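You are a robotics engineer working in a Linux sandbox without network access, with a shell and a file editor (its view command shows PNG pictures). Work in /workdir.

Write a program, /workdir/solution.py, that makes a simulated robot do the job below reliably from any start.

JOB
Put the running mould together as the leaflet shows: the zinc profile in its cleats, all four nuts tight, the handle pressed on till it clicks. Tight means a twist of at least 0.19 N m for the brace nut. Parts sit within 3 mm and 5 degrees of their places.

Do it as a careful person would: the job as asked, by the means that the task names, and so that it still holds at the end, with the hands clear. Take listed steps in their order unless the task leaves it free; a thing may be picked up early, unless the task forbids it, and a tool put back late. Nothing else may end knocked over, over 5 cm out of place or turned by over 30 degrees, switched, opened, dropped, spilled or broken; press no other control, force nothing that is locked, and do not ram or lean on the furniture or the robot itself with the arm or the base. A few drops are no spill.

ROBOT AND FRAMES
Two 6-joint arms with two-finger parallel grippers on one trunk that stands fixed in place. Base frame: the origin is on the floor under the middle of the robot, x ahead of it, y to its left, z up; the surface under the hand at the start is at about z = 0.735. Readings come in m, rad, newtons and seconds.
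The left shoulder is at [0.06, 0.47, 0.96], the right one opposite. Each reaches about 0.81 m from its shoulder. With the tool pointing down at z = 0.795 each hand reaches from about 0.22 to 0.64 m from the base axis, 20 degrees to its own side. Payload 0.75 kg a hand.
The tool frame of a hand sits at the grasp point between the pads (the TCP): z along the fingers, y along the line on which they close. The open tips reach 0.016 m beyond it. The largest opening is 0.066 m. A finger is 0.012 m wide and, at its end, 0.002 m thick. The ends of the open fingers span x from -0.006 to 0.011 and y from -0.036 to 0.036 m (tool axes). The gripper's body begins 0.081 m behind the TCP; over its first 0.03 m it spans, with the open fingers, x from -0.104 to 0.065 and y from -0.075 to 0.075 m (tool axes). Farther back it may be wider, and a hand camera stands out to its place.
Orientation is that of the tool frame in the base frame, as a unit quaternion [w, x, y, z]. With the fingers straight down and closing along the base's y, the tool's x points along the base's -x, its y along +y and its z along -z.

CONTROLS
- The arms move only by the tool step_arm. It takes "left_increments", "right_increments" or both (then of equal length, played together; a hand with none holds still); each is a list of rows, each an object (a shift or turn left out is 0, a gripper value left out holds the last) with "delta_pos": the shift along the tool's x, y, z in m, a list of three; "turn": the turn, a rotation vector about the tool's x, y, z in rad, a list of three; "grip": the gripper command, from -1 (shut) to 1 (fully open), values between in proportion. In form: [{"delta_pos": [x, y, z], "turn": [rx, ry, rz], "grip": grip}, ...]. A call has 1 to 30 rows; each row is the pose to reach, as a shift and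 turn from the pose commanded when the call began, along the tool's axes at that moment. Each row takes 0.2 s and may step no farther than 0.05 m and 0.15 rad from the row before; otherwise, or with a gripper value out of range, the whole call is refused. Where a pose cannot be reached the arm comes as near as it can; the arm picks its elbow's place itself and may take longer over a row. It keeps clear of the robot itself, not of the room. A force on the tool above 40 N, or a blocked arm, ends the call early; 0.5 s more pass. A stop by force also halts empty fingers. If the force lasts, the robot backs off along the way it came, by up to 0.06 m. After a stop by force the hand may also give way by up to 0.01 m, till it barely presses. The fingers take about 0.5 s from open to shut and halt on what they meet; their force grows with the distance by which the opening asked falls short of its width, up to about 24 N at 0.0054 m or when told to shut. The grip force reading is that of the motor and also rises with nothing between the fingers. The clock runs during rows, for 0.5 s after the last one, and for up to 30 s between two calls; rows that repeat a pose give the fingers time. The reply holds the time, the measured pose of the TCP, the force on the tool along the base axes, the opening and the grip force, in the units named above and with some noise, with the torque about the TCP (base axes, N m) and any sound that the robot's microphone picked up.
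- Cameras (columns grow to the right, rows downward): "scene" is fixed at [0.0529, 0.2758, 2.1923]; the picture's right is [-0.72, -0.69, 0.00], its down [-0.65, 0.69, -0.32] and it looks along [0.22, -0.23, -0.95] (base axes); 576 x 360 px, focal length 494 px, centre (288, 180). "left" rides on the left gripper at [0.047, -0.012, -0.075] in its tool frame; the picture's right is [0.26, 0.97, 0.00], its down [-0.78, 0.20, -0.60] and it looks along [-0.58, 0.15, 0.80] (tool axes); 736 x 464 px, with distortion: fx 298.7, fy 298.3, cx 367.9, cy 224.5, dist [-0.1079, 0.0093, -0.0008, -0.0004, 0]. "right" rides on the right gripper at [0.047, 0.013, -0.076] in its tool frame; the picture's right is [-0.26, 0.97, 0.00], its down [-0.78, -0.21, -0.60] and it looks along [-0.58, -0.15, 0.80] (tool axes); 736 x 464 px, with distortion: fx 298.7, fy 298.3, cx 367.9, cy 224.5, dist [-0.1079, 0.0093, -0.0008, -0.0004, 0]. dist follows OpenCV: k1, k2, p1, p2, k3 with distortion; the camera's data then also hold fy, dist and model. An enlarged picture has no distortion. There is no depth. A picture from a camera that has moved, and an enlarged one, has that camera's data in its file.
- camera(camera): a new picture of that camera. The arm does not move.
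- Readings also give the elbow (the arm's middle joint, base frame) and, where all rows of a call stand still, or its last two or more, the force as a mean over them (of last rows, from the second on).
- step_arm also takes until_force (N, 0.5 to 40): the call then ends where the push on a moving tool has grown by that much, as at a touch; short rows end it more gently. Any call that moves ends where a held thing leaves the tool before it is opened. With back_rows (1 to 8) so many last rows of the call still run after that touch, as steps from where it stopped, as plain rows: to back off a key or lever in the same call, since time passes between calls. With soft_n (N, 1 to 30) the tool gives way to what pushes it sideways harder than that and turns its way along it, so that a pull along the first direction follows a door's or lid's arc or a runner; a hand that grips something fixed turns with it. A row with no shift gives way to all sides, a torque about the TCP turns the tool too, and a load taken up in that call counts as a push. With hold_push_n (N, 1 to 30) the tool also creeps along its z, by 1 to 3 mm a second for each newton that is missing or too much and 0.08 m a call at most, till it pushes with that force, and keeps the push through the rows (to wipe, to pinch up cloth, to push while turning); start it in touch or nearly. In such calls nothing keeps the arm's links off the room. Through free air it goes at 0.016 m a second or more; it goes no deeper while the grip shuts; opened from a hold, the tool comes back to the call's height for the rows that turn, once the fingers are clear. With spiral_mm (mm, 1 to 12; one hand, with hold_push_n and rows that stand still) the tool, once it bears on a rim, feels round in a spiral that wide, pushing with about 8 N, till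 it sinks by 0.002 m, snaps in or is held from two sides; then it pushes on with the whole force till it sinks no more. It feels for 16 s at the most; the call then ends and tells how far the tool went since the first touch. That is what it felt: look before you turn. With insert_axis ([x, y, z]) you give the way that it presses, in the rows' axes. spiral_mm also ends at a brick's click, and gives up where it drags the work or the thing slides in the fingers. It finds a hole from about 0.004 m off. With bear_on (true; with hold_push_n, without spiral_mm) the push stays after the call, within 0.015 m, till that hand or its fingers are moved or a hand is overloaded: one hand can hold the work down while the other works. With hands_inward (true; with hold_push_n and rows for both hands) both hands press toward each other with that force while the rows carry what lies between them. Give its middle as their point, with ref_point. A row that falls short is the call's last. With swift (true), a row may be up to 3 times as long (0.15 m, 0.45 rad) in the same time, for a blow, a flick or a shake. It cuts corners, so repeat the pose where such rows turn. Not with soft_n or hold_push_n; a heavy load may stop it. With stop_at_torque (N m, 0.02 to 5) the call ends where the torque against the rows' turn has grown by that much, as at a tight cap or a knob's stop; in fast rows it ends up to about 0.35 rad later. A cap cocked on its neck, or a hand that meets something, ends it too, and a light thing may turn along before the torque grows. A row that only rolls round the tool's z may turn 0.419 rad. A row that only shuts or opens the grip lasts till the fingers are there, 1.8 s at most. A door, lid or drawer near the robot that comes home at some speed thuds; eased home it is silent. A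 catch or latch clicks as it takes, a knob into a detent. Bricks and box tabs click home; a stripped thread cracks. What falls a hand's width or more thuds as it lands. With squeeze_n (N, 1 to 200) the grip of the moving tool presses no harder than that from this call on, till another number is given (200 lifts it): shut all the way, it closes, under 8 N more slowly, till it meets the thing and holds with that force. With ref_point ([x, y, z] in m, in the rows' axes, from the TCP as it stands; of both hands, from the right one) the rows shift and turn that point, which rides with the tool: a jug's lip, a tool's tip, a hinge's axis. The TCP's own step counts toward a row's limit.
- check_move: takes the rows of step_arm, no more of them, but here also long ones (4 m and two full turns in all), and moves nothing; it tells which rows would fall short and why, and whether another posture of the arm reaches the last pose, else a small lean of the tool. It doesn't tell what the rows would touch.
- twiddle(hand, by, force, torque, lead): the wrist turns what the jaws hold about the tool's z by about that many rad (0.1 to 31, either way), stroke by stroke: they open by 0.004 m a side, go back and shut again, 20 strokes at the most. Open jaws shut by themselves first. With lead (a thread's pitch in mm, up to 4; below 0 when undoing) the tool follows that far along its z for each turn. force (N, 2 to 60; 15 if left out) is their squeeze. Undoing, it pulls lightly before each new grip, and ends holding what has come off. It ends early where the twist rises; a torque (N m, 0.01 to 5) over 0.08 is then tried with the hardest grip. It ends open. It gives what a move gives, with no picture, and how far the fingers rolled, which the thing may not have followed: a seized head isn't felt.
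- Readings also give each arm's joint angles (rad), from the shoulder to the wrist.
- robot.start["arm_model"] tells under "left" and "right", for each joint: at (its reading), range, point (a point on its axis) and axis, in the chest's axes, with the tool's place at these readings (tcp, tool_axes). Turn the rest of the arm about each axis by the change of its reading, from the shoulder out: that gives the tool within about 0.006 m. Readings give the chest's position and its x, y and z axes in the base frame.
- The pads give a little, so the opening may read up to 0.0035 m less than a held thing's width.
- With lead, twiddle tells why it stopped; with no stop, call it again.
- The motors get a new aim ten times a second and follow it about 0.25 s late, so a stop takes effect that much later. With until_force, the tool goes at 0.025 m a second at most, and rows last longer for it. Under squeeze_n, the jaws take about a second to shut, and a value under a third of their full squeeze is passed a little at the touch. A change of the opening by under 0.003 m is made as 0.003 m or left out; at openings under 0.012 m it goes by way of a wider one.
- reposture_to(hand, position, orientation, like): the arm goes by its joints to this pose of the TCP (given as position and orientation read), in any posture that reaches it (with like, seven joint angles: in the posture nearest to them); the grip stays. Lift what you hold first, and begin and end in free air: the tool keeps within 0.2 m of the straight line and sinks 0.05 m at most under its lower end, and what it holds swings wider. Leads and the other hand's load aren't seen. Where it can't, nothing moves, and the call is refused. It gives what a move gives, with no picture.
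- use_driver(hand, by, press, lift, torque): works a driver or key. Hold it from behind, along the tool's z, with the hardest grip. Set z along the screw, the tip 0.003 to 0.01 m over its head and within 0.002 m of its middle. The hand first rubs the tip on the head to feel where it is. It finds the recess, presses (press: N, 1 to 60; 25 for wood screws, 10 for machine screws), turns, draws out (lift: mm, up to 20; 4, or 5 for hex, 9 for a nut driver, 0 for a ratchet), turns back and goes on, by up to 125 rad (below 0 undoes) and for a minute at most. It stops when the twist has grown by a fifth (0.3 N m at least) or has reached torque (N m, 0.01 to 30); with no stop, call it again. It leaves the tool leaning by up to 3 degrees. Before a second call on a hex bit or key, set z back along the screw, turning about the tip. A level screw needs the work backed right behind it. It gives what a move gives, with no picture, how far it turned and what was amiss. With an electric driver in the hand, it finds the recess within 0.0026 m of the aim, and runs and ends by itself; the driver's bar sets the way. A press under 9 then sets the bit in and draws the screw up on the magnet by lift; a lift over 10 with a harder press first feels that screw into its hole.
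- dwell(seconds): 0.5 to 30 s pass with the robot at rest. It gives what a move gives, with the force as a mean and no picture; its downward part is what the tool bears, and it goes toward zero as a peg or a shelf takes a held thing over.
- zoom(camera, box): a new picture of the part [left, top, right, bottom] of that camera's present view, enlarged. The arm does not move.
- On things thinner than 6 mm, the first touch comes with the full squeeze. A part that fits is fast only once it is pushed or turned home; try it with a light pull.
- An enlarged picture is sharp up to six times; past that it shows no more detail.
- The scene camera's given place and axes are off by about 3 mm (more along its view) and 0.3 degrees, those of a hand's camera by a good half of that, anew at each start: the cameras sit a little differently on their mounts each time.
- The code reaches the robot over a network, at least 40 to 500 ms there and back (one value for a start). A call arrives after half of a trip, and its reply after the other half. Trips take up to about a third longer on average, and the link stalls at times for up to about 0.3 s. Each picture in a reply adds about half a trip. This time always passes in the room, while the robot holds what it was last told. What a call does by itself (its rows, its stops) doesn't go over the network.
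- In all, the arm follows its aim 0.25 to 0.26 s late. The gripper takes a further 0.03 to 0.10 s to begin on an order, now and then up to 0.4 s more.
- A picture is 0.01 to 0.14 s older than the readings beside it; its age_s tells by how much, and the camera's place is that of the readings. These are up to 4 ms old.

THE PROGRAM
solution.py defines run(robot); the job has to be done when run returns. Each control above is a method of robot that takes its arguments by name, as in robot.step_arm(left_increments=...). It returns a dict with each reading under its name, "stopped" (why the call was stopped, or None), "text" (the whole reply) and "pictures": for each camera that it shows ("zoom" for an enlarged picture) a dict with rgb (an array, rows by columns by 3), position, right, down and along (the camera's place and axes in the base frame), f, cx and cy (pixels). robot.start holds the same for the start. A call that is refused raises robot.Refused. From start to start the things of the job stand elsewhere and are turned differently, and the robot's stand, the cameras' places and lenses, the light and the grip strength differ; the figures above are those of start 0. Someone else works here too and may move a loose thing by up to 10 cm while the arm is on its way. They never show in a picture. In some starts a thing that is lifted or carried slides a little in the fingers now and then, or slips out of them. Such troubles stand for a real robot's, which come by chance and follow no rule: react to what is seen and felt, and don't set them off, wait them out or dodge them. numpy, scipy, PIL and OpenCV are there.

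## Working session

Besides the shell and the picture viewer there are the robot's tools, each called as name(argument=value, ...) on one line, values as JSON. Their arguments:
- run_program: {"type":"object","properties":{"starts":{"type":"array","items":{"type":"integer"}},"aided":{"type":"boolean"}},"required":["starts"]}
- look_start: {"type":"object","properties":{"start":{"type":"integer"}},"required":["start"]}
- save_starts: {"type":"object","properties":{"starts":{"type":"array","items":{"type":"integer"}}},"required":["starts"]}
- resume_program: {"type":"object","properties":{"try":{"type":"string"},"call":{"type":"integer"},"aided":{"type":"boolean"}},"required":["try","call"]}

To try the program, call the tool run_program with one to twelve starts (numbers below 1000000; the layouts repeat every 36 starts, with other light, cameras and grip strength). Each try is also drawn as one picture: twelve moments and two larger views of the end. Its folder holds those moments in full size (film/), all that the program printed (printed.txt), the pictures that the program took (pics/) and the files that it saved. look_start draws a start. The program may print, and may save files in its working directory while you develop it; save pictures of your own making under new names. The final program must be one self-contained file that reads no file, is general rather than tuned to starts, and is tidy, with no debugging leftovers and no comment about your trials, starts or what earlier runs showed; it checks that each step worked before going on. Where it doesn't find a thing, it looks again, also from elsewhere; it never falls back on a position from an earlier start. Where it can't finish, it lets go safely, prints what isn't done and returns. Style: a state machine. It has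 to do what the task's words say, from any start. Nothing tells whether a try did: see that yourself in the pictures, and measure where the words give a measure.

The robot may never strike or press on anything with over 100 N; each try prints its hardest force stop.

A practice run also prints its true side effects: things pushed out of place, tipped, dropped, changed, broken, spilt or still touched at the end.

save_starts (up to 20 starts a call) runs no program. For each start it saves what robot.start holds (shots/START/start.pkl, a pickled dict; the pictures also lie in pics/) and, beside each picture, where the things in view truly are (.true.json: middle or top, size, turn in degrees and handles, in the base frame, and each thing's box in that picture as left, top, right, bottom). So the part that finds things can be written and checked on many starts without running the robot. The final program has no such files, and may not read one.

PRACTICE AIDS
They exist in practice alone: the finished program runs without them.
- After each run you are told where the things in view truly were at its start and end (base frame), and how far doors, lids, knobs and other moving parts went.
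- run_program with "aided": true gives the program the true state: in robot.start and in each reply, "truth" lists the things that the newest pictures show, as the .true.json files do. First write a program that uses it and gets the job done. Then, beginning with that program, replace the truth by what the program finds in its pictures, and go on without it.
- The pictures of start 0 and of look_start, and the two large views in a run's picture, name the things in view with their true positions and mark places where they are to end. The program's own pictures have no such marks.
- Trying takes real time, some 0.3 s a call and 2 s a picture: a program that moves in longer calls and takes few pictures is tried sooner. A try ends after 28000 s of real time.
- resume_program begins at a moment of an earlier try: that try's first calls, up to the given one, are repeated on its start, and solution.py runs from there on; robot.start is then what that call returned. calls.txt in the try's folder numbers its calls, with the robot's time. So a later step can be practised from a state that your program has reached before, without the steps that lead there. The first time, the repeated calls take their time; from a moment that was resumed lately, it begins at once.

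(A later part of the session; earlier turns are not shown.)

```bash
cd /workdir && cat src/d_scene.py src/e_arm.py
```

```text
# ---------------------------------------------------------------- the estimate of the scene

SEEN = 0.45  # the share of a part's edges that has to be found


def twist_block(T, axes, about):
    """The nudge at the point 'about' that follows from a nudge of T along the given axes."""
    return np.block([[axes, np.cross(axes.T, about - T[:3, 3]).T], [np.zeros((3, 3)), axes]])


class Node:
    """A frame whose pose in its parent's frame is uncertain."""

    def __init__(self, scene, parent, local, spread):
        self.scene, self.span = scene, scene.enrol(self, 6)
        self.attach(parent, local, spread)

    def attach(self, parent, local, spread):
        self.parent, self.local = parent, local
        self.scene.fade(self.span, 0, spread)

    def loosen(self, spread, pivot=None):
        """Allows for a chance shift, and a chance turn about the pivot (in the parent's frame)."""
        root = twist_block(self.local if pivot is None else shift(pivot), np.eye(3), self.local[:3, 3]) * spread
        self.scene.covariance[self.span, self.span] += root @ root.T

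    @property
    def world(self):
        return self.local if self.parent is None else self.parent.world @ self.local

    @property
    def place(self):
        return self.world[:3, 3]

    def twists(self, about):
        if self.parent is None:
            matrix, axes = np.zeros((6, len(self.scene.covariance))), np.eye(3)
        else:
            matrix, axes = self.parent.twists(about), self.parent.world[:3, :3]
        matrix[:, self.span] = twist_block(self.world, axes, about)
        return matrix

    def correct(self, x):
        self.local = nudged(self.local, x)


class Part(Node):
    """A thing on the table. Round parts have their axis along z."""

    def __init__(self, scene, name, kind, solids):
        super().__init__(scene, None, pose(), np.zeros(6))
        self.name, self.kind, self.solids = name, kind, solids
        self.round = kind in ('pillar', 'nut', 'handle')
        self.corners = np.concatenate([solid.corners for solid in solids if not solid.backdrop])
        self.middle = (self.corners.min(0) + self.corners.max(0)) / 2
        self.radius = norm(self.corners - self.middle).max()
        self.known, self.step, self.ferried = False, None, 0

    @property
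    def centre(self):
        return carry(self.world, self.middle)

    @property
    def body(self):
        return self.solids, self.world

    @property
    def held(self):
        return any(self.parent is arm.hand for arm in self.scene.arms)

    @property
    def riders(self):
        """The parts that are fitted onto this one, or onto those."""
        direct = [part for part in self.scene.parts if part.known and part.parent is self and self.kind != 'board']
        return direct + [rider for part in direct for rider in part.riders]

    def move_to(self, parent, T, spread):
        self.attach(parent, inv(parent.world) @ T, spread)
        self.known = True

    def lose(self):
        """Keeps the pose only as a hint where to look."""
        self.attach(None, self.world, np.zeros(6))
        self.known = False


class Scene:
    """All uncertain frames and their joint covariance."""

    def __init__(self):
        self.members, self.parts, self.arms = [], [], []
        self.covariance = np.zeros((0, 0))
        self.random = np.random.default_rng(0)

    def enrol(self, member, size):
        self.members.append(member)
        self.covariance = np.pad(self.covariance, (0, size))
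        return slice(len(self.covariance) - size, len(self.covariance))

    def add(self, name, kind, solids):
        self.parts.append(Part(self, name, kind, solids))
        return self.parts[-1]

    def named(self, name):
        return next(part for part in self.parts if part.name == name)

    def fade(self, span, kept, spread):
        self.covariance[span] *= kept
        self.covariance[:, span] *= kept
        self.covariance[span, span] += (1 - kept ** 2) * np.diag(spread ** 2)

    def correct(self, x):
        for member in self.members:
            if x[member.span].any():
                member.correct(x[member.span])

    def bodies(self, picture, without=()):
        """All that may show in the picture."""
        parts = [part.body for part in self.parts if part.known and part not in without]
        return parts + (picture.blockers or [body for arm in self.arms for body in arm.bodies()])

    def outline(self, picture, parts, most=260):
        return Outline(picture, [part.body for part in parts], self.bodies(picture, parts), most)

    def doubt(self, node, base, about):
        """Root of the covariance of the node's pose against the base's, and the gain that maps it to all states."""
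        relative = node.twists(about) - base.twists(about)
        root = np.linalg.cholesky(relative @ self.covariance @ relative.T + 1e-12 * np.eye(6))
        return root, np.linalg.solve(root, relative @ self.covariance).T

    def fit(self, picture, part, least=SEEN, alone=False):
        """Corrects the estimate by the edges of the part and its riders, which count less as they have some play.

        Gives the share of the edges that was found, or None if they are out of view.
        """
        parts = [part] + ([] if alone else part.riders)
        outline, play = self.outline(picture, parts), 0.15 * MM if len(parts) == 1 else 0.3 * MM
        if len(outline) < 12:
            return None
        root, gain = self.doubt(part, picture.anchor, part.place)
        u = self.search(outline, part.world, root)
        self.correct(gain @ u)
        share, information = 0.0, None
        for attempt, reach in enumerate((5, 3, 3)):
            if attempt == 1 or (attempt == 0 and norm(outline.slopes(part.world) @ root @ u) > 2 * len(outline) ** 0.5):
                outline = self.outline(picture, parts)
            if len(outline) < 12:
                share = None
                break
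            step, information, share = self.refine(outline, part.world, root, u, reach, play)
            self.correct(gain @ step)
            u = u + step
        if share is None or share < least or norm(u) > 7:
            self.correct(-gain @ u)
            return share and min(share, least / 2)
        self.covariance -= gain @ (np.eye(6) - np.linalg.inv(information)) @ gain.T
        return share

    def search(self, outline, T, root):
        """The best-scoring correction, in standard deviations, from ever narrower random trials."""
        slopes = outline.slopes(T) @ root
        mean, cloud = np.zeros(6), np.eye(6) * 1.5
        for _ in range(9):
            width = np.sqrt(np.mean(np.sum((slopes @ cloud) ** 2, 1)))
            if width < 1.5:
                break
            trials = mean + self.random.standard_normal((400, 6)) @ cloud.T
            trials[0] = mean
            scores = outline.scores(nudged(T, trials @ root.T), np.clip(width / 3, 1.5, 12))
            best = trials[np.argsort(0.002 * np.sum(trials ** 2, 1) - scores)[:24]]
            weights = np.linspace(1, 0.05, len(best)) ** 2
            mean = np.average(best, 0, weights)
            cloud = np.linalg.cholesky(1.2 * np.cov(best.T, aweights=weights) + 0.05 * cloud @ cloud.T)
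        return mean

    @staticmethod
    def refine(outline, T, root, u, reach, play):
        """A robust least-squares step from u, the information that it rests on, and the share of edge that agrees."""
        found, clear = outline.match(T, reach)
        slopes = outline.slopes(T)
        noise = np.hypot(0.3, play * norm(slopes[:, :3]))
        slopes, step = slopes @ root, np.zeros(6)
        for width in np.linspace(reach / 2, 0, 7):
            agreeing = clear / (1 + ((found - slopes @ step) / np.maximum(width, 2.5 * noise)) ** 2) ** 2
            weights = agreeing / noise ** 2 / max(2, agreeing.sum() / 20)
            information = np.eye(6) + (slopes.T * weights) @ slopes
            step = np.linalg.solve(information, (slopes.T * weights) @ found - u)
        return step, information, np.mean(clear * (np.abs(found - slopes @ step) < np.maximum(1.2, 3 * noise)))

    def absorb(self, picture):
        """Fits every known part to the picture, the best-anchored first. Gives the share of edge found for each."""
        eye, shares = picture.pose[:3, 3], {}
        parts = sorted((part for part in self.parts if part.known), key=lambda part: -part.radius / norm(part.centre - eye))
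        riders = [rider for part in parts for rider in part.riders]
        for part in sorted(parts, key=lambda part: (part.kind != 'board', not part.riders)):
            if part not in riders:
                shares[part] = self.fit(picture, part)
                if part.riders and (shares[part] or 0) >= SEEN:
                    for member in (other for other in parts if other is part or other in part.riders):
                        shares.setdefault(member, self.fit(picture, member, alone=True))
        return shares

# ---------------------------------------------------------------- the arms

LINKS = np.array([(0, 0, 0), (0, 0, 0), (0.06, 0, 0.3), (0, 0, 0.3), (0, 0, 0), (0, 0, 0)])
WRIST_TO_TOOL = 0.1997
LOWEST = np.array([-0.9, -1.6, 0.5, -2.4, -1.7, -2.85])
HIGHEST = np.array([1.9, 1.21, 2.9, 2.4, 2.1, 2.85])
STRAIGHT = 0.25  # the wrist does no work while it is bent by less than this
HOME = np.array([0.0, -0.25, 1.8, 0.0, 1.55, 0.0])
SAG = np.array([0.5, 26, 5, 0, 1, 0]) * 1e-3  # a joint rests within its FRICTION of this far from its aim
FRICTION = np.array([2.5, 21.5, 4, 1, 1, 2]) * 1e-3
LEARN = 0.4
DOWN = spin(Y, np.pi)
OPEN = 0.066


class Arm:
    """An arm: its kinematics with the errors learnt so far, and moves that allow for its joints' friction."""

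    def __init__(self, rig, scene, side):
        self.rig, self.scene, self.side = rig, scene, side
        start, sign = rig.robot.start, 1 if side == 'right' else -1
        self.sign = sign
        self.shoulder = np.array(start['chest position']) + (0.06, -0.47 * sign, 0)
        self.axes = np.array([sign * Z, Y, Y, sign * Z, Y, sign * Z])
        self.errors = np.zeros(9)
        self.span = scene.enrol(self, 9)
        scene.fade(self.span, 0, np.r_[np.array([0.6, 0.5, 0.6, 2, 2.2, 3]) * DEG, np.full(3, 3.5 * MM)])
        self.hand = Node(scene, self, pose(), sigmas(0.5, 0.12))
        self.q = None
        self.read(start)
        self.lens_place = carry(inv(self.reading), start['pictures'][side]['position'])
        self.camera = Node(scene, self.hand, shift(self.lens_place), sigmas(1.8, 0.3))
        self.view = Picture(start['pictures'][side], self)
        self.aim, self.synced = self.q.copy(), False
        self.sag = SAG
        self.load_width = 0
        scene.arms.append(self)

    def frames(self, q):
        """The frames of the six joints and of the tool, without the errors."""
        frames = [shift(self.shoulder)]
        for k in range(6):
            frames.append(frames[-1] @ shift(LINKS[k]) @ spin(self.axes[k], q[..., k]))
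        return frames[1:] + [frames[-1] @ shift(WRIST_TO_TOOL * Z)]

    def solve(self, T, like=None):
        """Joint angles for a pose of the tool, without the errors; NaN beyond reach.

        The wrist bends the same way as in the joint angles 'like', or else the way that suits best.
        """
        wrist = T[..., :3, 3] - T[..., :3, 2] * WRIST_TO_TOOL - self.shoulder
        upper, fore, kink = norm(LINKS[2]), norm(LINKS[3]), np.arctan2(LINKS[2, 0], LINKS[2, 2])
        cosine = (norm(wrist) ** 2 - upper ** 2 - fore ** 2) / (2 * upper * fore)
        bend = np.arccos(np.clip(cosine, -1, 1))
        swing = np.arctan2(wrist[..., 1], wrist[..., 0])
        pitch = (np.arctan2(norm(wrist[..., :2]), wrist[..., 2]) - kink
                 - np.arctan2(fore * np.sin(bend), upper + fore * np.cos(bend)))
        rest = inv(spin(Z, swing) @ spin(Y, pitch + bend + kink)) @ T
        sign = self.sign
        q = np.stack([sign * swing, pitch, bend + kink, sign * np.arctan2(rest[..., 1, 2], rest[..., 0, 2]),
                      np.arccos(np.clip(rest[..., 2, 2], -1, 1)), sign * np.arctan2(rest[..., 2, 1], -rest[..., 2, 0])], -1)
        q = np.where(np.abs(cosine)[..., None] > 1, np.nan, q)
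        flipped = q * (1, 1, 1, 1, -1, 1) - np.pi * np.sign(q) * (0, 0, 0, 1, 0, 1)
        flip = self.margin(q) < np.minimum(self.margin(flipped), 0.3) if like is None else like[..., 4] < 0
        return np.where(np.asarray(flip)[..., None], flipped, q)

    def tool_at(self, q):
        return shift(self.errors[6:]) @ self.frames(q + self.errors[:6])[-1] @ self.hand.local

    def joints_for(self, T, like=None):
        return self.solve(shift(-self.errors[6:]) @ T @ inv(self.hand.local), like) - self.errors[:6]

    @staticmethod
    def margin(q):
        """How far the joints are from their limits; negative beyond them."""
        limits = np.minimum(q - LOWEST, HIGHEST - q).min(-1)
        return np.nan_to_num(np.minimum(limits, np.abs(q[..., 4]) - STRAIGHT), nan=-1.0)

    def read(self, reply):
        w, x, y, z = reply[self.side + '_orientation']
        self.reading = pose(Rotation.from_quat([x, y, z, w]).as_matrix(), reply[self.side + '_position'])
        self.width, self.squeeze = reply[self.side + '_width'], reply[self.side + '_grasp_force']
        self.force, self.moment = np.array(reply[self.side + '_wrist_force']), np.array(reply[self.side + '_moment'])
        rough = np.delete(reply[self.side + '_joint angles'], 2)
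        q = self.solve(self.reading, rough)
        q = q if np.all(np.abs(q - rough) < 0.05) else rough
        if self.q is not None:
            kept = np.exp(-np.sum(np.maximum(np.abs(q - self.q) - 0.002, 0)) / 1.2)
            self.scene.fade(self.hand.span, kept, sigmas(0.5, 0.12))
            self.hand.local = nudged(pose(), kept * offset(pose(), self.hand.local))
        self.q = q
        self.remainder = inv(self.frames(q)[-1]) @ self.reading
        self.correct(np.zeros(9))

    def correct(self, x):
        self.errors = self.errors + x
        self.joints = shift(self.errors[6:]) @ np.array(self.frames(self.q + self.errors[:6]))
        self.world = self.joints[-1] @ self.remainder

    def twists(self, about):
        axes = np.einsum('kij,kj->ki', self.joints[:6, :3, :3], self.axes)
        matrix = np.zeros((6, len(self.scene.covariance)))
        matrix[:, self.span] = np.c_[np.c_[np.cross(axes, about - self.joints[:6, :3, 3]), axes].T, np.eye(6)[:, :3]]
        return matrix

    @property
    def tool(self):
        return self.hand.world

    @property
    def load(self):
        return next((part for part in self.scene.parts if part.parent is self.hand), None)

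    def bodies(self):
        tool = self.tool
        fingers = [(FINGERS[side], tool @ shift(side * self.width / 2 * Y)) for side in (-1, 1)]
        return fingers + [(PALM, tool), ([FOREARM], self.joints[2])]

    def send(self, aims, width=None, **options):
        """Commands these joint angles, a row for each."""
        for first in range(0, len(aims), 30):
            chunk = np.array(aims[first:first + 30])
            steps = inv(self.frames(self.aim)[-1]) @ self.frames(chunk)[-1]
            rows = [{'delta_pos': step[:3, 3].tolist(), 'turn': turn_of(step).tolist()} for step in steps]
            if width is not None:
                for row in rows:
                    row['grip'] = float(np.clip(2 * width / OPEN - 1, -1, 1))
            reply = self.rig.call('step_arm', **{self.side + '_increments': rows}, **options)
            self.aim = chunk[-1]
            if reply['stopped']:
                self.lose_aim()
            part = self.load
            if part and self.width < 0.4 * self.load_width:
                part.lose()
                raise Failed('the %s slipped out of the fingers' % part.name)
            if reply['stopped']:
                break
        return reply

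    def lose_aim(self):
        self.aim, self.synced = self.q - SAG, False

    def sync(self):
        """Makes the commanded pose known again. The hand has to be in free air."""
        if not self.synced:
            aim = np.clip(self.q - SAG - FRICTION, LOWEST - 0.1, HIGHEST + 0.05)
            T = self.frames(aim)[-1]
            self.rig.call('reposture_to', hand=self.side, position=T[:3, 3].tolist(),
                          orientation=np.roll(Rotation.from_matrix(T[:3, :3]).as_quat(), 1).tolist(),
                          like=np.insert(aim, 2, 0).tolist())
            self.aim, self.synced = aim, True

    def paced(self, aims, pace):
        """The same way from the present aim, in rows of at most pace metres."""
        rows, last = [], self.aim
        for aim in aims:
            trace = self.frames(last + np.linspace(0, 1, 9)[:, None] * (aim - last))[-1]
            steps = offset(trace[:-1], trace[1:])
            count = int(np.ceil(8 * max(norm(steps[:, :3]).max() / pace, norm(steps[:, 3:]).max() / 0.13, 1e-3)))
            rows += [last + (aim - last) * (k + 1) / count for k in range(count)]
            last = aim
        return rows

    def follow(self, path, pace=0.04, width=None, **options):
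        """Goes through these joint angles, each commanded beyond by what its friction will hold back."""
        aims, last, resting = [], self.q, self.q
        lag = np.clip(self.q - self.aim, self.sag - FRICTION, self.sag + FRICTION)
        for q in path:
            moving = np.abs(q - resting) > 8e-4
            before, lag = lag, np.where(moving, self.sag - np.sign(q - resting) * FRICTION, lag)
            aims += [last - lag, q - lag] if np.abs(lag - before).max() > 0.01 else [q - lag]
            last, resting = q, np.where(moving, q, resting)
        aims = self.paced(aims, pace)
        return self.send(aims + aims[-1:], width, **options)

    def glide(self, goal, pace=0.01, width=None, **options):
        """Takes the tool along a straight line to the goal."""
        whole = offset(self.tool, goal)
        count = int(np.ceil(norm(whole[:3]) / pace + 1e-6))
        path = self.joints_for(nudged(self.tool, np.outer(np.arange(1, count + 1) / count, whole)), self.q)
        if self.margin(path[-1]) < -0.15 or np.isnan(path).any():
            raise Failed('out of the %s hand\'s reach' % self.side)
        return self.follow(path, 2 * pace, width, **options)

    def rise(self, height):
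        """Takes the tool straight up, as far towards this height as it reaches."""
        goals = shift(np.outer(np.linspace(height, 0, 12), Z)) @ self.tool
        self.glide(goals[np.argmax(self.margin(self.joints_for(goals, self.q)) > min(self.margin(self.q), 0) - 0.05)])

    def edge(self, goal, point, free=True):
        """One small step that brings a point of the tool's frame to where the goal puts it, by the surest joints.

        In free air the joints' sag is learnt from how far they went.
        """
        here = carry(self.tool, point)
        weights = 1 / sigmas((0.25, 0.25, 0.6), (0.5, 0.5, 0.2))
        wanted = np.r_[carry(goal, point) - here, offset(self.tool, goal)[3:]] * weights
        slopes = self.twists(here)[:, self.span][:, :6] * weights[:, None]
        choices = []
        for shoulder, elbow in itertools.product((0, 1), (0, 1)):
            used = slopes * (1, shoulder, elbow, 1, 1, 1)
            change = np.linalg.solve(used.T @ used + np.eye(6) / 0.025 ** 2, used.T @ wanted)
            reverses = change[1] * (self.q - self.aim - self.sag)[1] > 0
            choices.append((np.sum((used @ change - wanted) ** 2) + 0.5 * shoulder + 2.5 * elbow + 5 * reverses, change))
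        change = min(choices, key=lambda choice: choice[0])[1]
        way = np.sign(change) * (np.abs(change) > np.array([0.6, 0.5, 1, 1, 1, 1.5]) * 1e-3)
        aim = np.where(way, self.q + change - self.sag + way * FRICTION, self.aim)
        if not self.send(self.paced([aim], 0.015))['stopped'] and free:
            lag = self.q - self.aim
            sag = self.sag + LEARN * np.abs(way) * np.clip(lag - self.sag + way * FRICTION, -0.01, 0.01)
            self.sag = np.clip(sag, SAG - 0.02, SAG + 0.02)

    def settle(self, goal, point, within, tries=8):
        """Edges until a point of the tool's frame is where the goal puts it. Gives the miss, with height counting less."""
        for attempt in range(tries + 1):
            miss = norm((carry(goal, point) - carry(self.tool, point)) * (1, 1, 0.4))
            if attempt == tries or self.force[2] > 18 or (miss < within and norm(offset(self.tool, goal)[3:] * (1, 1, 2.5)) < 1 * DEG):
                return miss
            self.edge(goal, point)

    def grip(self, width, **options):
        return self.send([self.aim] * 3, width, **options)


class Rig:
    """The robot with both arms; every reply updates their readings."""

    def __init__(self, robot, scene):
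        self.robot, self.clicks = robot, 0
        self.left, self.right = self.arms = [Arm(self, scene, side) for side in ('left', 'right')]

    def call(self, control, **arguments):
        reply = getattr(self.robot, control)(**arguments)
        self.clicks += any(sound in reply['text'].partition('heard')[2] for sound in ('click', 'snap'))
        for arm in self.arms:
            if arm.side + '_position' in reply:
                arm.read(reply)
        return reply

    def other(self, arm):
        return self.left if arm is self.right else self.right

    def photograph(self, arm):
        return Picture(self.call('camera', camera=arm.side)['pictures'][arm.side], arm)

    def enlarge(self, arm, point, radius):
        """An enlarged picture of what lies within the radius of the point."""
        view = arm.view
        half = view.size * np.clip(radius * view.focal[1] / norm(point - arm.camera.place) / view.size[1], 0.085, 0.49)
        middle = np.clip(view.project(point), half, view.size - half)
        area = np.r_[middle - half, middle + half].astype(int).tolist()
        return Picture(self.call('zoom', camera=arm.side, box=area)['pictures']['zoom'], arm)
```

```bash
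cd /workdir && cat src/f_space.py src/g_eyes.py
```

```text
# ---------------------------------------------------------------- free space and paths

def skin(solids, spacing):
    """Points on the pieces' surfaces, about spacing mm apart."""
    points = []
    for a, b, c in np.concatenate([solid.triangles for solid in solids]):
        steps = np.linspace(0, 1, int(max(norm(b - a), norm(c - a)) / (spacing * MM) * 1.5) + 2)
        u, v = (w.reshape(-1, 1) for w in np.meshgrid(steps, steps))
        points.append((a + u * (b - a) + v * (c - a))[(u + v)[:, 0] < 1.001])
    points = np.concatenate([solid.corners for solid in solids] + points)
    return points[np.unique(np.round(points / (spacing * MM)), axis=0, return_index=True)[1]]


FINGER_SKIN = {side: np.concatenate([skin(FINGERS[side][:1], 5), skin(FINGERS[side][1:], 10)]) for side in (-1, 1)}
PALM_SKIN = np.concatenate([skin(PALM[:2] + [CAMERA_CASE], 11), skin(PALM[2:], 30)])
FOREARM_SKIN = skin([FOREARM], 35)
TRUNK = ([box((-300, 40), (-330, 330), (0, 1000), 'black', True)], pose())


def gaps(points, bodies, standing=True, far=0.04):
    """Least distance, up to 'far', of each set of points from the bodies. Standing bodies reach down to the floor."""
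    flat = points.reshape(-1, 3)
    gap = np.full(len(flat), far)

    def beyond(subset, corners):
        low, high = corners.min(0) - standing * Z, corners.max(0)
        distance = np.maximum(low - flat[subset], flat[subset] - high).max(1)
        return subset[distance < gap[subset]], distance[distance < gap[subset]]

    for solids, T in bodies:
        pieces = [carry(T, solid.corners) for solid in solids]
        top = max(corners[:, 2].max() for corners in pieces)
        near = beyond(np.flatnonzero(flat[:, 2] < top + far), np.concatenate(pieces))[0]
        for solid, corners in zip(solids, pieces):
            subset, distance = beyond(near, corners)
            if len(subset):
                planes = solid.planes @ inv(T)
                planes = planes[(planes[:, 2] > -0.3) | (not standing)]
                distance = np.maximum(distance, (flat[subset] @ planes[:, :3].T + planes[:, 3]).max(1))
                gap[subset] = np.minimum(gap[subset], distance)
    return gap.reshape(points.shape[:-1]).min(-1)


def hand_room(T, width, obstacles, far=0.04):
    """The hand's least distance from the obstacles at each of these poses of the tool."""
    fingers = np.concatenate([FINGER_SKIN[side] + side * width / 2 * Y for side in (-1, 1)])
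    return np.minimum(gaps(carry(T, fingers), obstacles, far=far), gaps(carry(T, PALM_SKIN), obstacles, far=far) - 5 * MM)


class Space:
    """Tells where a hand has room, and takes it there."""

    def __init__(self, rig, scene):
        self.rig, self.scene = rig, scene

    def obstacles(self, without=()):
        return [TRUNK] + [part.body for part in self.scene.parts if part.known and not part.held and part not in without]

    @staticmethod
    def room(arm, q, width, obstacles, load=None, far=0.04):
        """The arm's least distance, up to 'far', from the obstacles at each of these sets of joint angles."""
        result = []
        for first in range(0, len(q), 200):
            some = q[first:first + 200]
            tool = arm.tool_at(some)
            rooms = [hand_room(tool, width, obstacles, far),
                     gaps(carry(arm.frames(some)[2], FOREARM_SKIN), obstacles, far=far) - 5 * MM]
            result.append(np.min(rooms if load is None else rooms + [gaps(carry(tool, load), obstacles, far=far)], 0))
        return np.concatenate(result) if result else np.zeros(0)

    def apart(self, arm, q, other_q=None):
        """The arm's least distance from the other arm at each of these sets of joint angles."""
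        other = self.rig.other(arm)
        other_q = other.q if other_q is None else other_q
        tool = other.tool_at(other_q)
        bodies = [(FINGERS[side], tool @ shift(side * OPEN / 2 * Y)) for side in (-1, 1)]
        bodies += [(PALM + [CAMERA_CASE], tool), ([FOREARM], other.frames(other_q)[2])]
        bodies += [(other.load.solids, tool @ other.load.local)] if other.load else []
        points = np.concatenate([PALM_SKIN] + [FINGER_SKIN[side][::4] + side * OPEN / 2 * Y for side in (-1, 1)])
        points = np.concatenate([carry(arm.tool_at(q), points), carry(arm.frames(q)[2], FOREARM_SKIN)], 1)
        return gaps(points, bodies, standing=False)

    @staticmethod
    def raised(arm, q, rise):
        """Joint angles that lift the tool by rise, and draw it towards the shoulder as far as the reach demands."""
        T = shift(rise * Z) @ arm.tool_at(q)
        inward = unit((arm.shoulder - T[:3, 3] + T[:3, 2] * WRIST_TO_TOOL) * (1, 1, 0))
        q = arm.joints_for(shift(np.outer(np.arange(0, 0.2, 0.002), inward)) @ T, q)
        q = q[np.argmax(np.nan_to_num(q[:, 2]) >= LOWEST[2])]
        return np.clip(q, LOWEST - 0.05, HIGHEST + 0.05)

    @staticmethod
    def bridged(stops):
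        """The same stops, with two more wherever the wrist passes through straight, so that it does so alone."""
        result = stops[:1]
        for a, b in zip(stops, stops[1:]):
            if a[4] * b[4] < 0:
                middle = a + (b - a) * a[4] / (a[4] - b[4])
                result += [middle + np.sign(end[4]) * STRAIGHT * np.eye(6)[4] for end in (a, b)]
            result.append(b)
        return np.array(result)

    def route(self, arm, goal):
        """The lowest way to these joint angles that is well clear of everything."""
        ends = arm.tool_at(np.array([arm.q, goal]))
        load = carry(arm.load.local, skin(arm.load.solids, 10)) if arm.load else None
        obstacles, best = self.obstacles(), (-np.inf, None)
        for height in (None, 0.88, 0.93, 0.98, 1.03, 1.08):
            stops = [] if height is None else [self.raised(arm, q, max(height - T[2, 3], 0)) for q, T in zip((arm.q, goal), ends)]
            if np.isnan(stops).any():
                continue
            stops = self.bridged([arm.q] + stops + [goal])
            way = np.concatenate([np.linspace(a, b, int(np.abs(b - a).max() / 0.04) + 2) for a, b in zip(stops, stops[1:])])
            room = np.minimum(self.room(arm, way, arm.width, obstacles, load), self.apart(arm, way))
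            strayed = norm(arm.tool_at(way)[:, None, :2, 3] - ends[:, :2, 3])
            wanted = np.clip(np.minimum(room[[0, -1]] + 0.3 * strayed - 2 * MM, 0.022).min(1), -1, 1)
            best = max(best, ((room - wanted).min(), list(stops[1:])), key=lambda choice: choice[0])
            if best[0] >= 0:
                break
        if best[0] < -0.014:
            raise Failed('no free way for the %s hand' % arm.side)
        return best[1]

    def travel(self, arm, goal, width=None):
        """Takes the hand through free air to these joint angles."""
        for _ in range(3):
            arm.sync()
            arm.sag = SAG
            reply = arm.follow(self.route(arm, goal), 0.025 if arm.load else 0.04, width)
            if not reply['stopped'] and np.abs(arm.q - goal).max() < 0.06:
                return
            arm.synced = False
        raise Failed('the %s hand did not get to its place' % arm.side)

    def park(self, but=None):
        """Takes the empty hands out of the way, the one that is nearer to its rest first."""
        for arm in sorted(self.rig.arms, key=lambda arm: norm(arm.tool[:3, 3] - arm.tool_at(HOME)[:3, 3])):
            if arm is not but and not arm.load and np.abs(arm.q - HOME).max() > 0.1:
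                self.travel(arm, HOME)



# ---------------------------------------------------------------- looking

BOARD_TOP = 0.744
BOARD_HALF = np.array([0.1795, 0.45])
FLAT = sigmas((1, 1, 0.02), (0.01, 0.01, 0.6))
# Where the large parts stand in the kit, on the board: x, y and z in mm, and the heading in degrees.
KIT = {'slipper': (-5.5, 70, 0, 0), 'stock': (89.6, -251, 0, 0), 'zinc': (4.6, -295.7, 0, 0),
       'long brace': (94.6, 300.5, 8, 91), 'short brace': (34.6, 300.5, 8, 88)}
# Views of the board's left half: the point in mm, the distance in m, and slant, bearing and lean in degrees.
SURVEY = [((20, 220), 0.47, 10, 35, 0), ((-90, 70), 0.34, 15, 10, 15), ((130, 110), 0.36, 35, -30, -10),
          ((130, 400), 0.33, 25, 50, 0), ((-90, 430), 0.30, 0, -25, 15), ((-110, 260), 0.30, 5, 85, -15),
          ((120, 270), 0.28, 45, 0, 12), ((-20, 90), 0.30, 25, -70, 0)]


def attitude(bearing, tilt, lean=0.0):
    """The tool turned to a bearing, then tilted with its camera underneath, then leant sideways."""
    return spin(Z, bearing) @ spin(Y, -np.asarray(tilt)) @ spin(X, lean) @ DOWN


def bearing_of(way):
    return np.arctan2(way[..., 1], way[..., 0])


class Eyes:
    """Points the hand cameras, and keeps the scene up to date with what they see."""

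    def __init__(self, rig, scene, space):
        self.rig, self.scene, self.space = rig, scene, space
        self.board = scene.named('board')

    def viewpoint(self, arm, point, distance, slant, bearing, lean=0.0, sight=13 * DEG, clear=None, others=()):
        """Joint angles for a view of the point that is as near to the one described as reach and room allow.

        The line of sight slants from the vertical, and passes the fingers at the angle 'sight' to the tool's axis.
        With 'clear', nothing farther than that from the point may block it.
        'Others' are joint angles that the other arm is going to have.
        """
        scale, tilted, turned = combinations((1, 0.85, 0.7, 1.2, 1.45), np.arange(-30, 31, 10) * DEG,
                                             np.arange(-90, 91, 15) * DEG)
        T = attitude(bearing_of(point - arm.shoulder) + bearing + turned, slant - sight + tilted, lean)
        T = shift(point) @ T @ shift(-arm.lens_place - np.outer(scale * distance, (-np.sin(sight), 0, np.cos(sight))))
        q = arm.joints_for(T)
        usable, obstacles = arm.margin(q) > 0.1, self.space.obstacles()
        if clear is not None:
            ways = unit(carry(T, arm.lens_place) - point)
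            bodies = obstacles + self.rig.other(arm).bodies()
            for start in point + 0.008 * np.array([X, -X, Y, -Y]):
                usable &= np.isinf(cast(bodies, start, ways, clear)[0])
        order = np.argsort(2 * np.abs(np.log(scale)) + 2 * np.abs(tilted) + 1.5 * np.abs(turned) + (q[:, 4] < 0))
        q = q[order[usable[order]]]
        for first in range(0, len(q), 12):
            some = q[first:first + 12]
            rooms = [self.space.apart(arm, some, other) for other in [self.rig.other(arm).q, *others]]
            free = np.min(rooms + [self.space.room(arm, some, OPEN, obstacles)], 0) > 0.025
            if free.any():
                return some[free][0]
        return None

    def picture(self, arm, point=None, radius=0.03):
        return self.rig.photograph(arm) if point is None else self.rig.enlarge(arm, point, radius)

    def look(self, arm, point=None, radius=0.03):
        """Fits the scene to a new picture, enlarged if a point is given."""
        picture = self.picture(arm, point, radius)
        return picture, self.scene.absorb(picture)

    def sees(self, look, part, spread, pivot=None):
        """Whether the look shows the part; None if it is out of view. It may have strayed by many spreads."""
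        picture, shares = look
        if shares.get(part) is None or shares[part] >= SEEN:
            return shares.get(part) and True
        covariance = self.scene.covariance.copy()
        for scale in (3, 8):
            part.loosen(scale * spread, pivot)
            if (self.scene.fit(picture, part, SEEN + 0.1) or 0) >= SEEN + 0.1:
                return True
        self.scene.covariance = covariance
        return False

    def watch_from_side(self, arm, point, others):
        """Points the other hand's camera at the place where this arm works. Gives that hand, if it has a view."""
        other = self.rig.other(arm)
        q = None if other.load else self.viewpoint(other, point, 0.3, 65 * DEG, 0, clear=0.025, others=others)
        if q is None:
            return None
        self.space.travel(other, q)
        return other

    def views(self, point, distance, angles):
        """Takes the nearer hand to views of the point, one for each slant and bearing, and yields that hand."""
        arm = self.rig.left if point[1] > 0 else self.rig.right
        for slant, bearing in angles:
            for arm in (arm, self.rig.other(arm)):
                other = self.rig.other(arm)
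                if not other.load and np.abs(other.q - HOME).max() > 0.1:
                    self.space.travel(other, HOME)
                q = self.viewpoint(arm, point, distance, slant * DEG, bearing * DEG, clear=0.03)
                if q is not None:
                    self.space.travel(arm, q)
                    yield arm
                    break

    # ------------------------------------------------------------ how things rest

    def ground(self, points):
        """Height of the board or the table under these points."""
        local = carry(inv(self.board.world), points)
        return self.board.place[2] - 9 * MM * np.any(np.abs(local[..., :2]) > BOARD_HALF, -1)

    def rested(self, part, T):
        """These poses of a part, lowered or raised until it lies on the board or the table."""
        corners = carry(T, part.corners)
        return shift(np.multiply.outer((self.ground(corners) - corners[..., 2]).max(-1), Z)) @ T

    def settled(self, part, T):
        """The pose that a part comes to rest in when it is let go in pose T."""
        return self.rested(part, levelled(T) if angle_between(T[:3, 2], Z) < 45 * DEG else T)

    # ------------------------------------------------------------ finding things

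    def find_board(self, picture):
        """Slides a drawing of the board and its large parts over the picture until their colours agree."""
        board, camera = self.board, picture.pose[:3, 3]
        board.local, board.known = shift((0.45, 0, BOARD_TOP)), True
        grid = combinations(np.arange(-0.19, 0.25, 0.012), np.arange(-0.52, 0.52, 0.012), [0]).T
        rays = unit(carry(board.world, grid) - camera)
        depth, colour = cast([part.body for part in self.scene.parts if part.known], camera, rays)
        met = np.isfinite(depth)
        points, colour = carry(inv(board.world), camera + rays[met] * depth[met, None]), tinted(colour[met])
        x, y, yaw = combinations(np.arange(0.25, 0.66, 0.012), np.arange(-0.24, 0.25, 0.012),
                                 np.arange(-12, 13, 6) * DEG)
        poses = shift(np.c_[x, y, np.full(len(x), BOARD_TOP)]) @ spin(Z, yaw)
        cells = combinations(np.arange(2, picture.size[0], 4), np.arange(2, picture.size[1], 4)).T
        free = np.isinf(cast(picture.arm.bodies(), camera, picture.rays(cells))[0]).reshape(picture.size // 4).T
        scores = []
        for some in np.array_split(poses, 100):
            uv = picture.pixels(carry(inv(picture.pose) @ some, points))
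            weight = cv2.remap(np.float32(free), np.float32(uv / 4), None, cv2.INTER_NEAREST)[..., None]
            seen, expected = (v - np.sum(v * weight, 1, keepdims=True) / (weight.sum(1, keepdims=True) + 1)
                              for v in (tinted(np.log(picture.sample(uv, 2))), colour))
            both, first, second = (np.sum(v * weight, (1, 2)) for v in (seen * expected, seen ** 2, expected ** 2))
            scores.append(both / np.sqrt(first * second + 1e3))
        board.attach(None, poses[np.argmax(np.concatenate(scores))], sigmas((25, 25, 1), (0.02, 0.02, 3)))
        board.known = (self.scene.fit(picture, board, 0.4) or 0) >= 0.4
        return board.known

    def locate_board(self):
        """Finds the board, and with it the large parts in their places in the kit."""
        for name, (x, y, z, yaw) in KIT.items():
            part = self.scene.named(name)
            part.attach(self.board, shift(np.array([x, y, z]) * MM) @ spin(Z, yaw * DEG),
                        sigmas((2, 2, 0.05), (0.03, 1 if name == 'zinc' else 0.03, 1.5)))
            part.known = True
        for bearing, arm in itertools.product((35, 0, 70), self.rig.arms):
            self.space.park()
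            point = np.array([0.43, -0.12 * arm.sign, BOARD_TOP])
            self.space.travel(arm, self.viewpoint(arm, point, 0.5, 10 * DEG, -arm.sign * bearing * DEG, sight=22 * DEG))
            picture = self.rig.photograph(arm)
            if self.find_board(picture):
                self.scene.absorb(picture)
                return
        raise Failed('the board is not to be seen')

    def survey(self, turn=0):
        """Pictures of the whole table from both hands. They also teach the scene the arms' errors."""
        pictures = []
        for arm in self.rig.arms:
            self.space.travel(self.rig.other(arm), HOME, OPEN)
            for (x, y), distance, slant, bearing, lean in SURVEY:
                point = carry(self.board.world, np.array([x, -arm.sign * y, 0]) * MM)
                q = self.viewpoint(arm, point, distance, slant * DEG, -arm.sign * (bearing + turn) * DEG,
                                   -arm.sign * lean * DEG, 22 * DEG)
                if q is not None:
                    self.space.travel(arm, q, OPEN)
                    pictures.append(self.look(arm)[0].pin(self.board))
        return pictures

    def look_around(self, point, distance, angles):
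        return [self.look(arm)[0].pin(self.board) for arm in self.views(point, distance, angles)]

    def colour_votes(self, pictures, points, without=()):
        """How clearly the pictures show each small part's colour at these points, and how many show them at all."""
        votes, views = np.zeros((3, len(points))), np.zeros(len(points))
        for picture in pictures:
            eye, bodies = picture.pose[:3, 3], self.scene.bodies(picture, without)
            uv, to = picture.project(points), points - eye
            k = np.flatnonzero(picture.inside(uv) & (angle_between(to, picture.pose[:3, 2]) < 1.1) & (norm(to) < 0.7))
            k = k[cast(bodies, eye, unit(to[k]))[0] > norm(to[k])]
            grid = combinations(np.arange(10, picture.size[0], 30), np.arange(10, picture.size[1], 30)).T
            bare = norm(cast(bodies, eye, picture.rays(grid))[1] - np.log(np.add(COLOURS['board'], 12))) < 0.01
            if len(k) and bare.sum() > 5:
                board = np.median(picture.sample(grid[None, bare], 1)[0], 0)
                colour = np.log(picture.sample(uv[None, k], 1)[0] / board)
                red, blue = colour[:, 0] - colour[:, 1], colour[:, 2] - colour[:, 1]
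                warmth, handle = red + 0.4 * blue, np.clip((red - 0.55) / 0.15, 0, 1)
                votes[:, k] += [np.clip((-warmth - 0.05) / 0.05, 0, 1),
                                np.clip((warmth - 0.07) / 0.06, 0, 1) * (1 - handle) * (blue < -0.5 * red), handle]
                views[k] += 1
        return dict(zip(('nut', 'pillar', 'handle'), votes / (views + 0.6))), views

    def candidates(self, pictures):
        """Spots where small parts may lie, the likeliest first, and the points of the table that no picture shows."""
        xs, ys = np.arange(-0.2, 0.27, 0.004), np.arange(-0.54, 0.54, 0.004)
        points = carry(self.board.world, combinations(xs, ys, [0]).T)
        points[:, 2] = self.ground(points) + 10 * MM
        votes, views = self.colour_votes(pictures, points)
        spots = []
        for kind, vote in votes.items():
            vote = cv2.GaussianBlur(vote.reshape(len(xs), len(ys)), (0, 0), 1.3).ravel()
            for _ in range(12):
                peak, distance = vote.max(), norm(points[:, :2] - points[vote.argmax(), :2])
                if peak < 0.15:
                    break
                blob = (distance < (0.045 if kind == 'pillar' else 0.018)) & (vote > 0.75 * peak)
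                spot = np.average(points[blob], 0, vote[blob])
                spots.append((peak, kind, spot))
                vote[(distance < 0.02) | blob | (norm(points - spot) < 0.02)] = 0
        return [(kind, spot) for _, kind, spot in sorted(spots, key=lambda entry: -entry[0])], points[views == 0]

    def recognise(self, part, pictures, spot):
        """Finds how a round part lies near the spot. Tries its usual posture first, then all the others."""
        usual = [(81, a) for a in range(0, 360, 15)] if part.kind == 'handle' else [(0, 0)]
        every = [(tilt, a) for tilt in range(0, 91 if part.kind == 'pillar' else 181, 15)
                 for a in np.linspace(0, 360, int(23 * np.sin(tilt * DEG)) + 1, endpoint=False)]
        reach = 0.021 if part.kind == 'pillar' else 0.015
        moves = shift(spot + combinations(*[np.arange(-reach, reach + MM, 0.003)] * 2, [0]).T)
        best = (0, None)
        for postures, enough in ((usual, 0.72), (every, 0.5)):
            ranked = []
            for tilt, bearing in postures:
                poses = self.rested(part, moves @ spin(Z, bearing * DEG) @ spin(Y, tilt * DEG) @ shift(-part.middle))
                scores = np.zeros(len(poses))
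                for picture in pictures:
                    body = part.solids, poses[len(poses) // 2]
                    outline = Outline(picture, [body], self.scene.bodies(picture, [part]), 70)
                    if len(outline) > 11:
                        scores += outline.scores(poses, 2 * MM * picture.focal[0] / norm(spot - picture.pose[:3, 3]))
                ranked.append((scores.max(), poses[scores.argmax()]))
            for _, T in sorted(ranked, key=lambda entry: -entry[0])[:5]:
                for spread in (sigmas((2, 2, 1), 5), sigmas(1, 3)):
                    part.move_to(self.board, T, spread)
                    shares = [self.scene.fit(picture, part, 0.3) for picture in pictures]
                    T = part.world
                best = max(best, (np.mean([s for s in shares if s is not None] or [0]), T), key=lambda entry: entry[0])
            if best[0] > enough:
                T = best[1]
                if angle_between(T[:3, 2], Z) < 7 * DEG and abs(T[2, 3] - self.ground(T[:3, 3])) < 3 * MM:
                    part.move_to(self.board, self.settled(part, T), sigmas((1, 1, 0.2), 0.2))
                else:
                    part.move_to(self.board, T, sigmas(1, 2))
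                return
        part.known = False

    def has_colour(self, part, pictures):
        points = part.centre + 6 * MM * np.array([X, -X, Y, -Y, Z, -Z])
        return self.colour_votes(pictures, points, [part])[0][part.kind].mean() > 0.15

    def slide_to_fit(self, part, pictures, T, reach, turn):
        """Finds a large part that stands as in pose T, but up to reach away and turned by up to turn."""
        step, centre = max(0.005, part.radius / 25), carry(T, part.middle)
        x, y, yaw = combinations(*[np.arange(-reach, reach + MM, step)] * 2, np.arange(-turn, turn + MM, 5 * DEG))
        poses = shift(centre + np.c_[x, y, 0 * x]) @ spin(Z, yaw) @ shift(-centre) @ T
        best, hint = (0.6, None), part.world
        part.move_to(self.board, T, FLAT)
        outlines = [self.scene.outline(picture, [part] + part.riders, 400) for picture in pictures]
        outlines = sorted((outline for outline in outlines if len(outline) > 25), key=len, reverse=True)[:3]
        for outline in outlines:
            outline.keep(np.ones(len(outline)), 110)
            picture = outline.picture
            scores = outline.scores(poses, max(2, step * picture.focal[0] / norm(centre - picture.pose[:3, 3])))
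            for _ in range(4):
                k = scores.argmax()
                part.move_to(self.board, poses[k], sigmas((4, 4, 0.1), (0.05, 0.05, 2.5)))
                shares = [self.scene.fit(other.picture, part) for other in [outline] + outlines][1:]
                share = np.mean([s for s in shares if s is not None] or [0])
                best = max(best, (share, part.world), key=lambda entry: entry[0])
                scores[(np.hypot(x - x[k], y - y[k]) < 3 * step) & (np.abs(yaw - yaw[k]) < 12 * DEG)] = -1
            if best[0] > 0.8:
                break
        part.move_to(self.board, hint if best[1] is None else best[1], sigmas((2, 2, 0.1), (0.05, 0.05, 1)))
        part.known = best[1] is not None

    def missing(self):
        return [part for part in self.scene.parts if not part.known and part.kind != 'leaflet']

    def search(self, pictures):
        """Finds the missing parts that the pictures show. Gives the points of the table that they do not show."""
        for part in self.missing():
            if not part.round:
                level = levelled(part.world)
                for T, turn in ((level, 30 * DEG), (self.rested(part, level), 90 * DEG)):
                    if not part.known:
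                        self.slide_to_fit(part, pictures, T, 0.12, turn)
        spots, unseen = self.candidates(pictures)
        for kind, spot in spots:
            parts = [part for part in self.missing() if part.kind == kind]
            if parts and self.colour_votes(pictures, spot[None])[0][kind][0] > 0.1:
                wide, enlarged = [], []
                for arm in self.views(spot, 0.22, ((30, 35), (50, -25))):
                    wide.append(self.look(arm)[0].pin(self.board))
                    enlarged.append(self.rig.enlarge(arm, spot, 0.045).pin(self.board))
                self.recognise(parts[0], enlarged, spot)
                if parts[0].known and not self.has_colour(parts[0], wide):
                    parts[0].lose()
        return unseen
```

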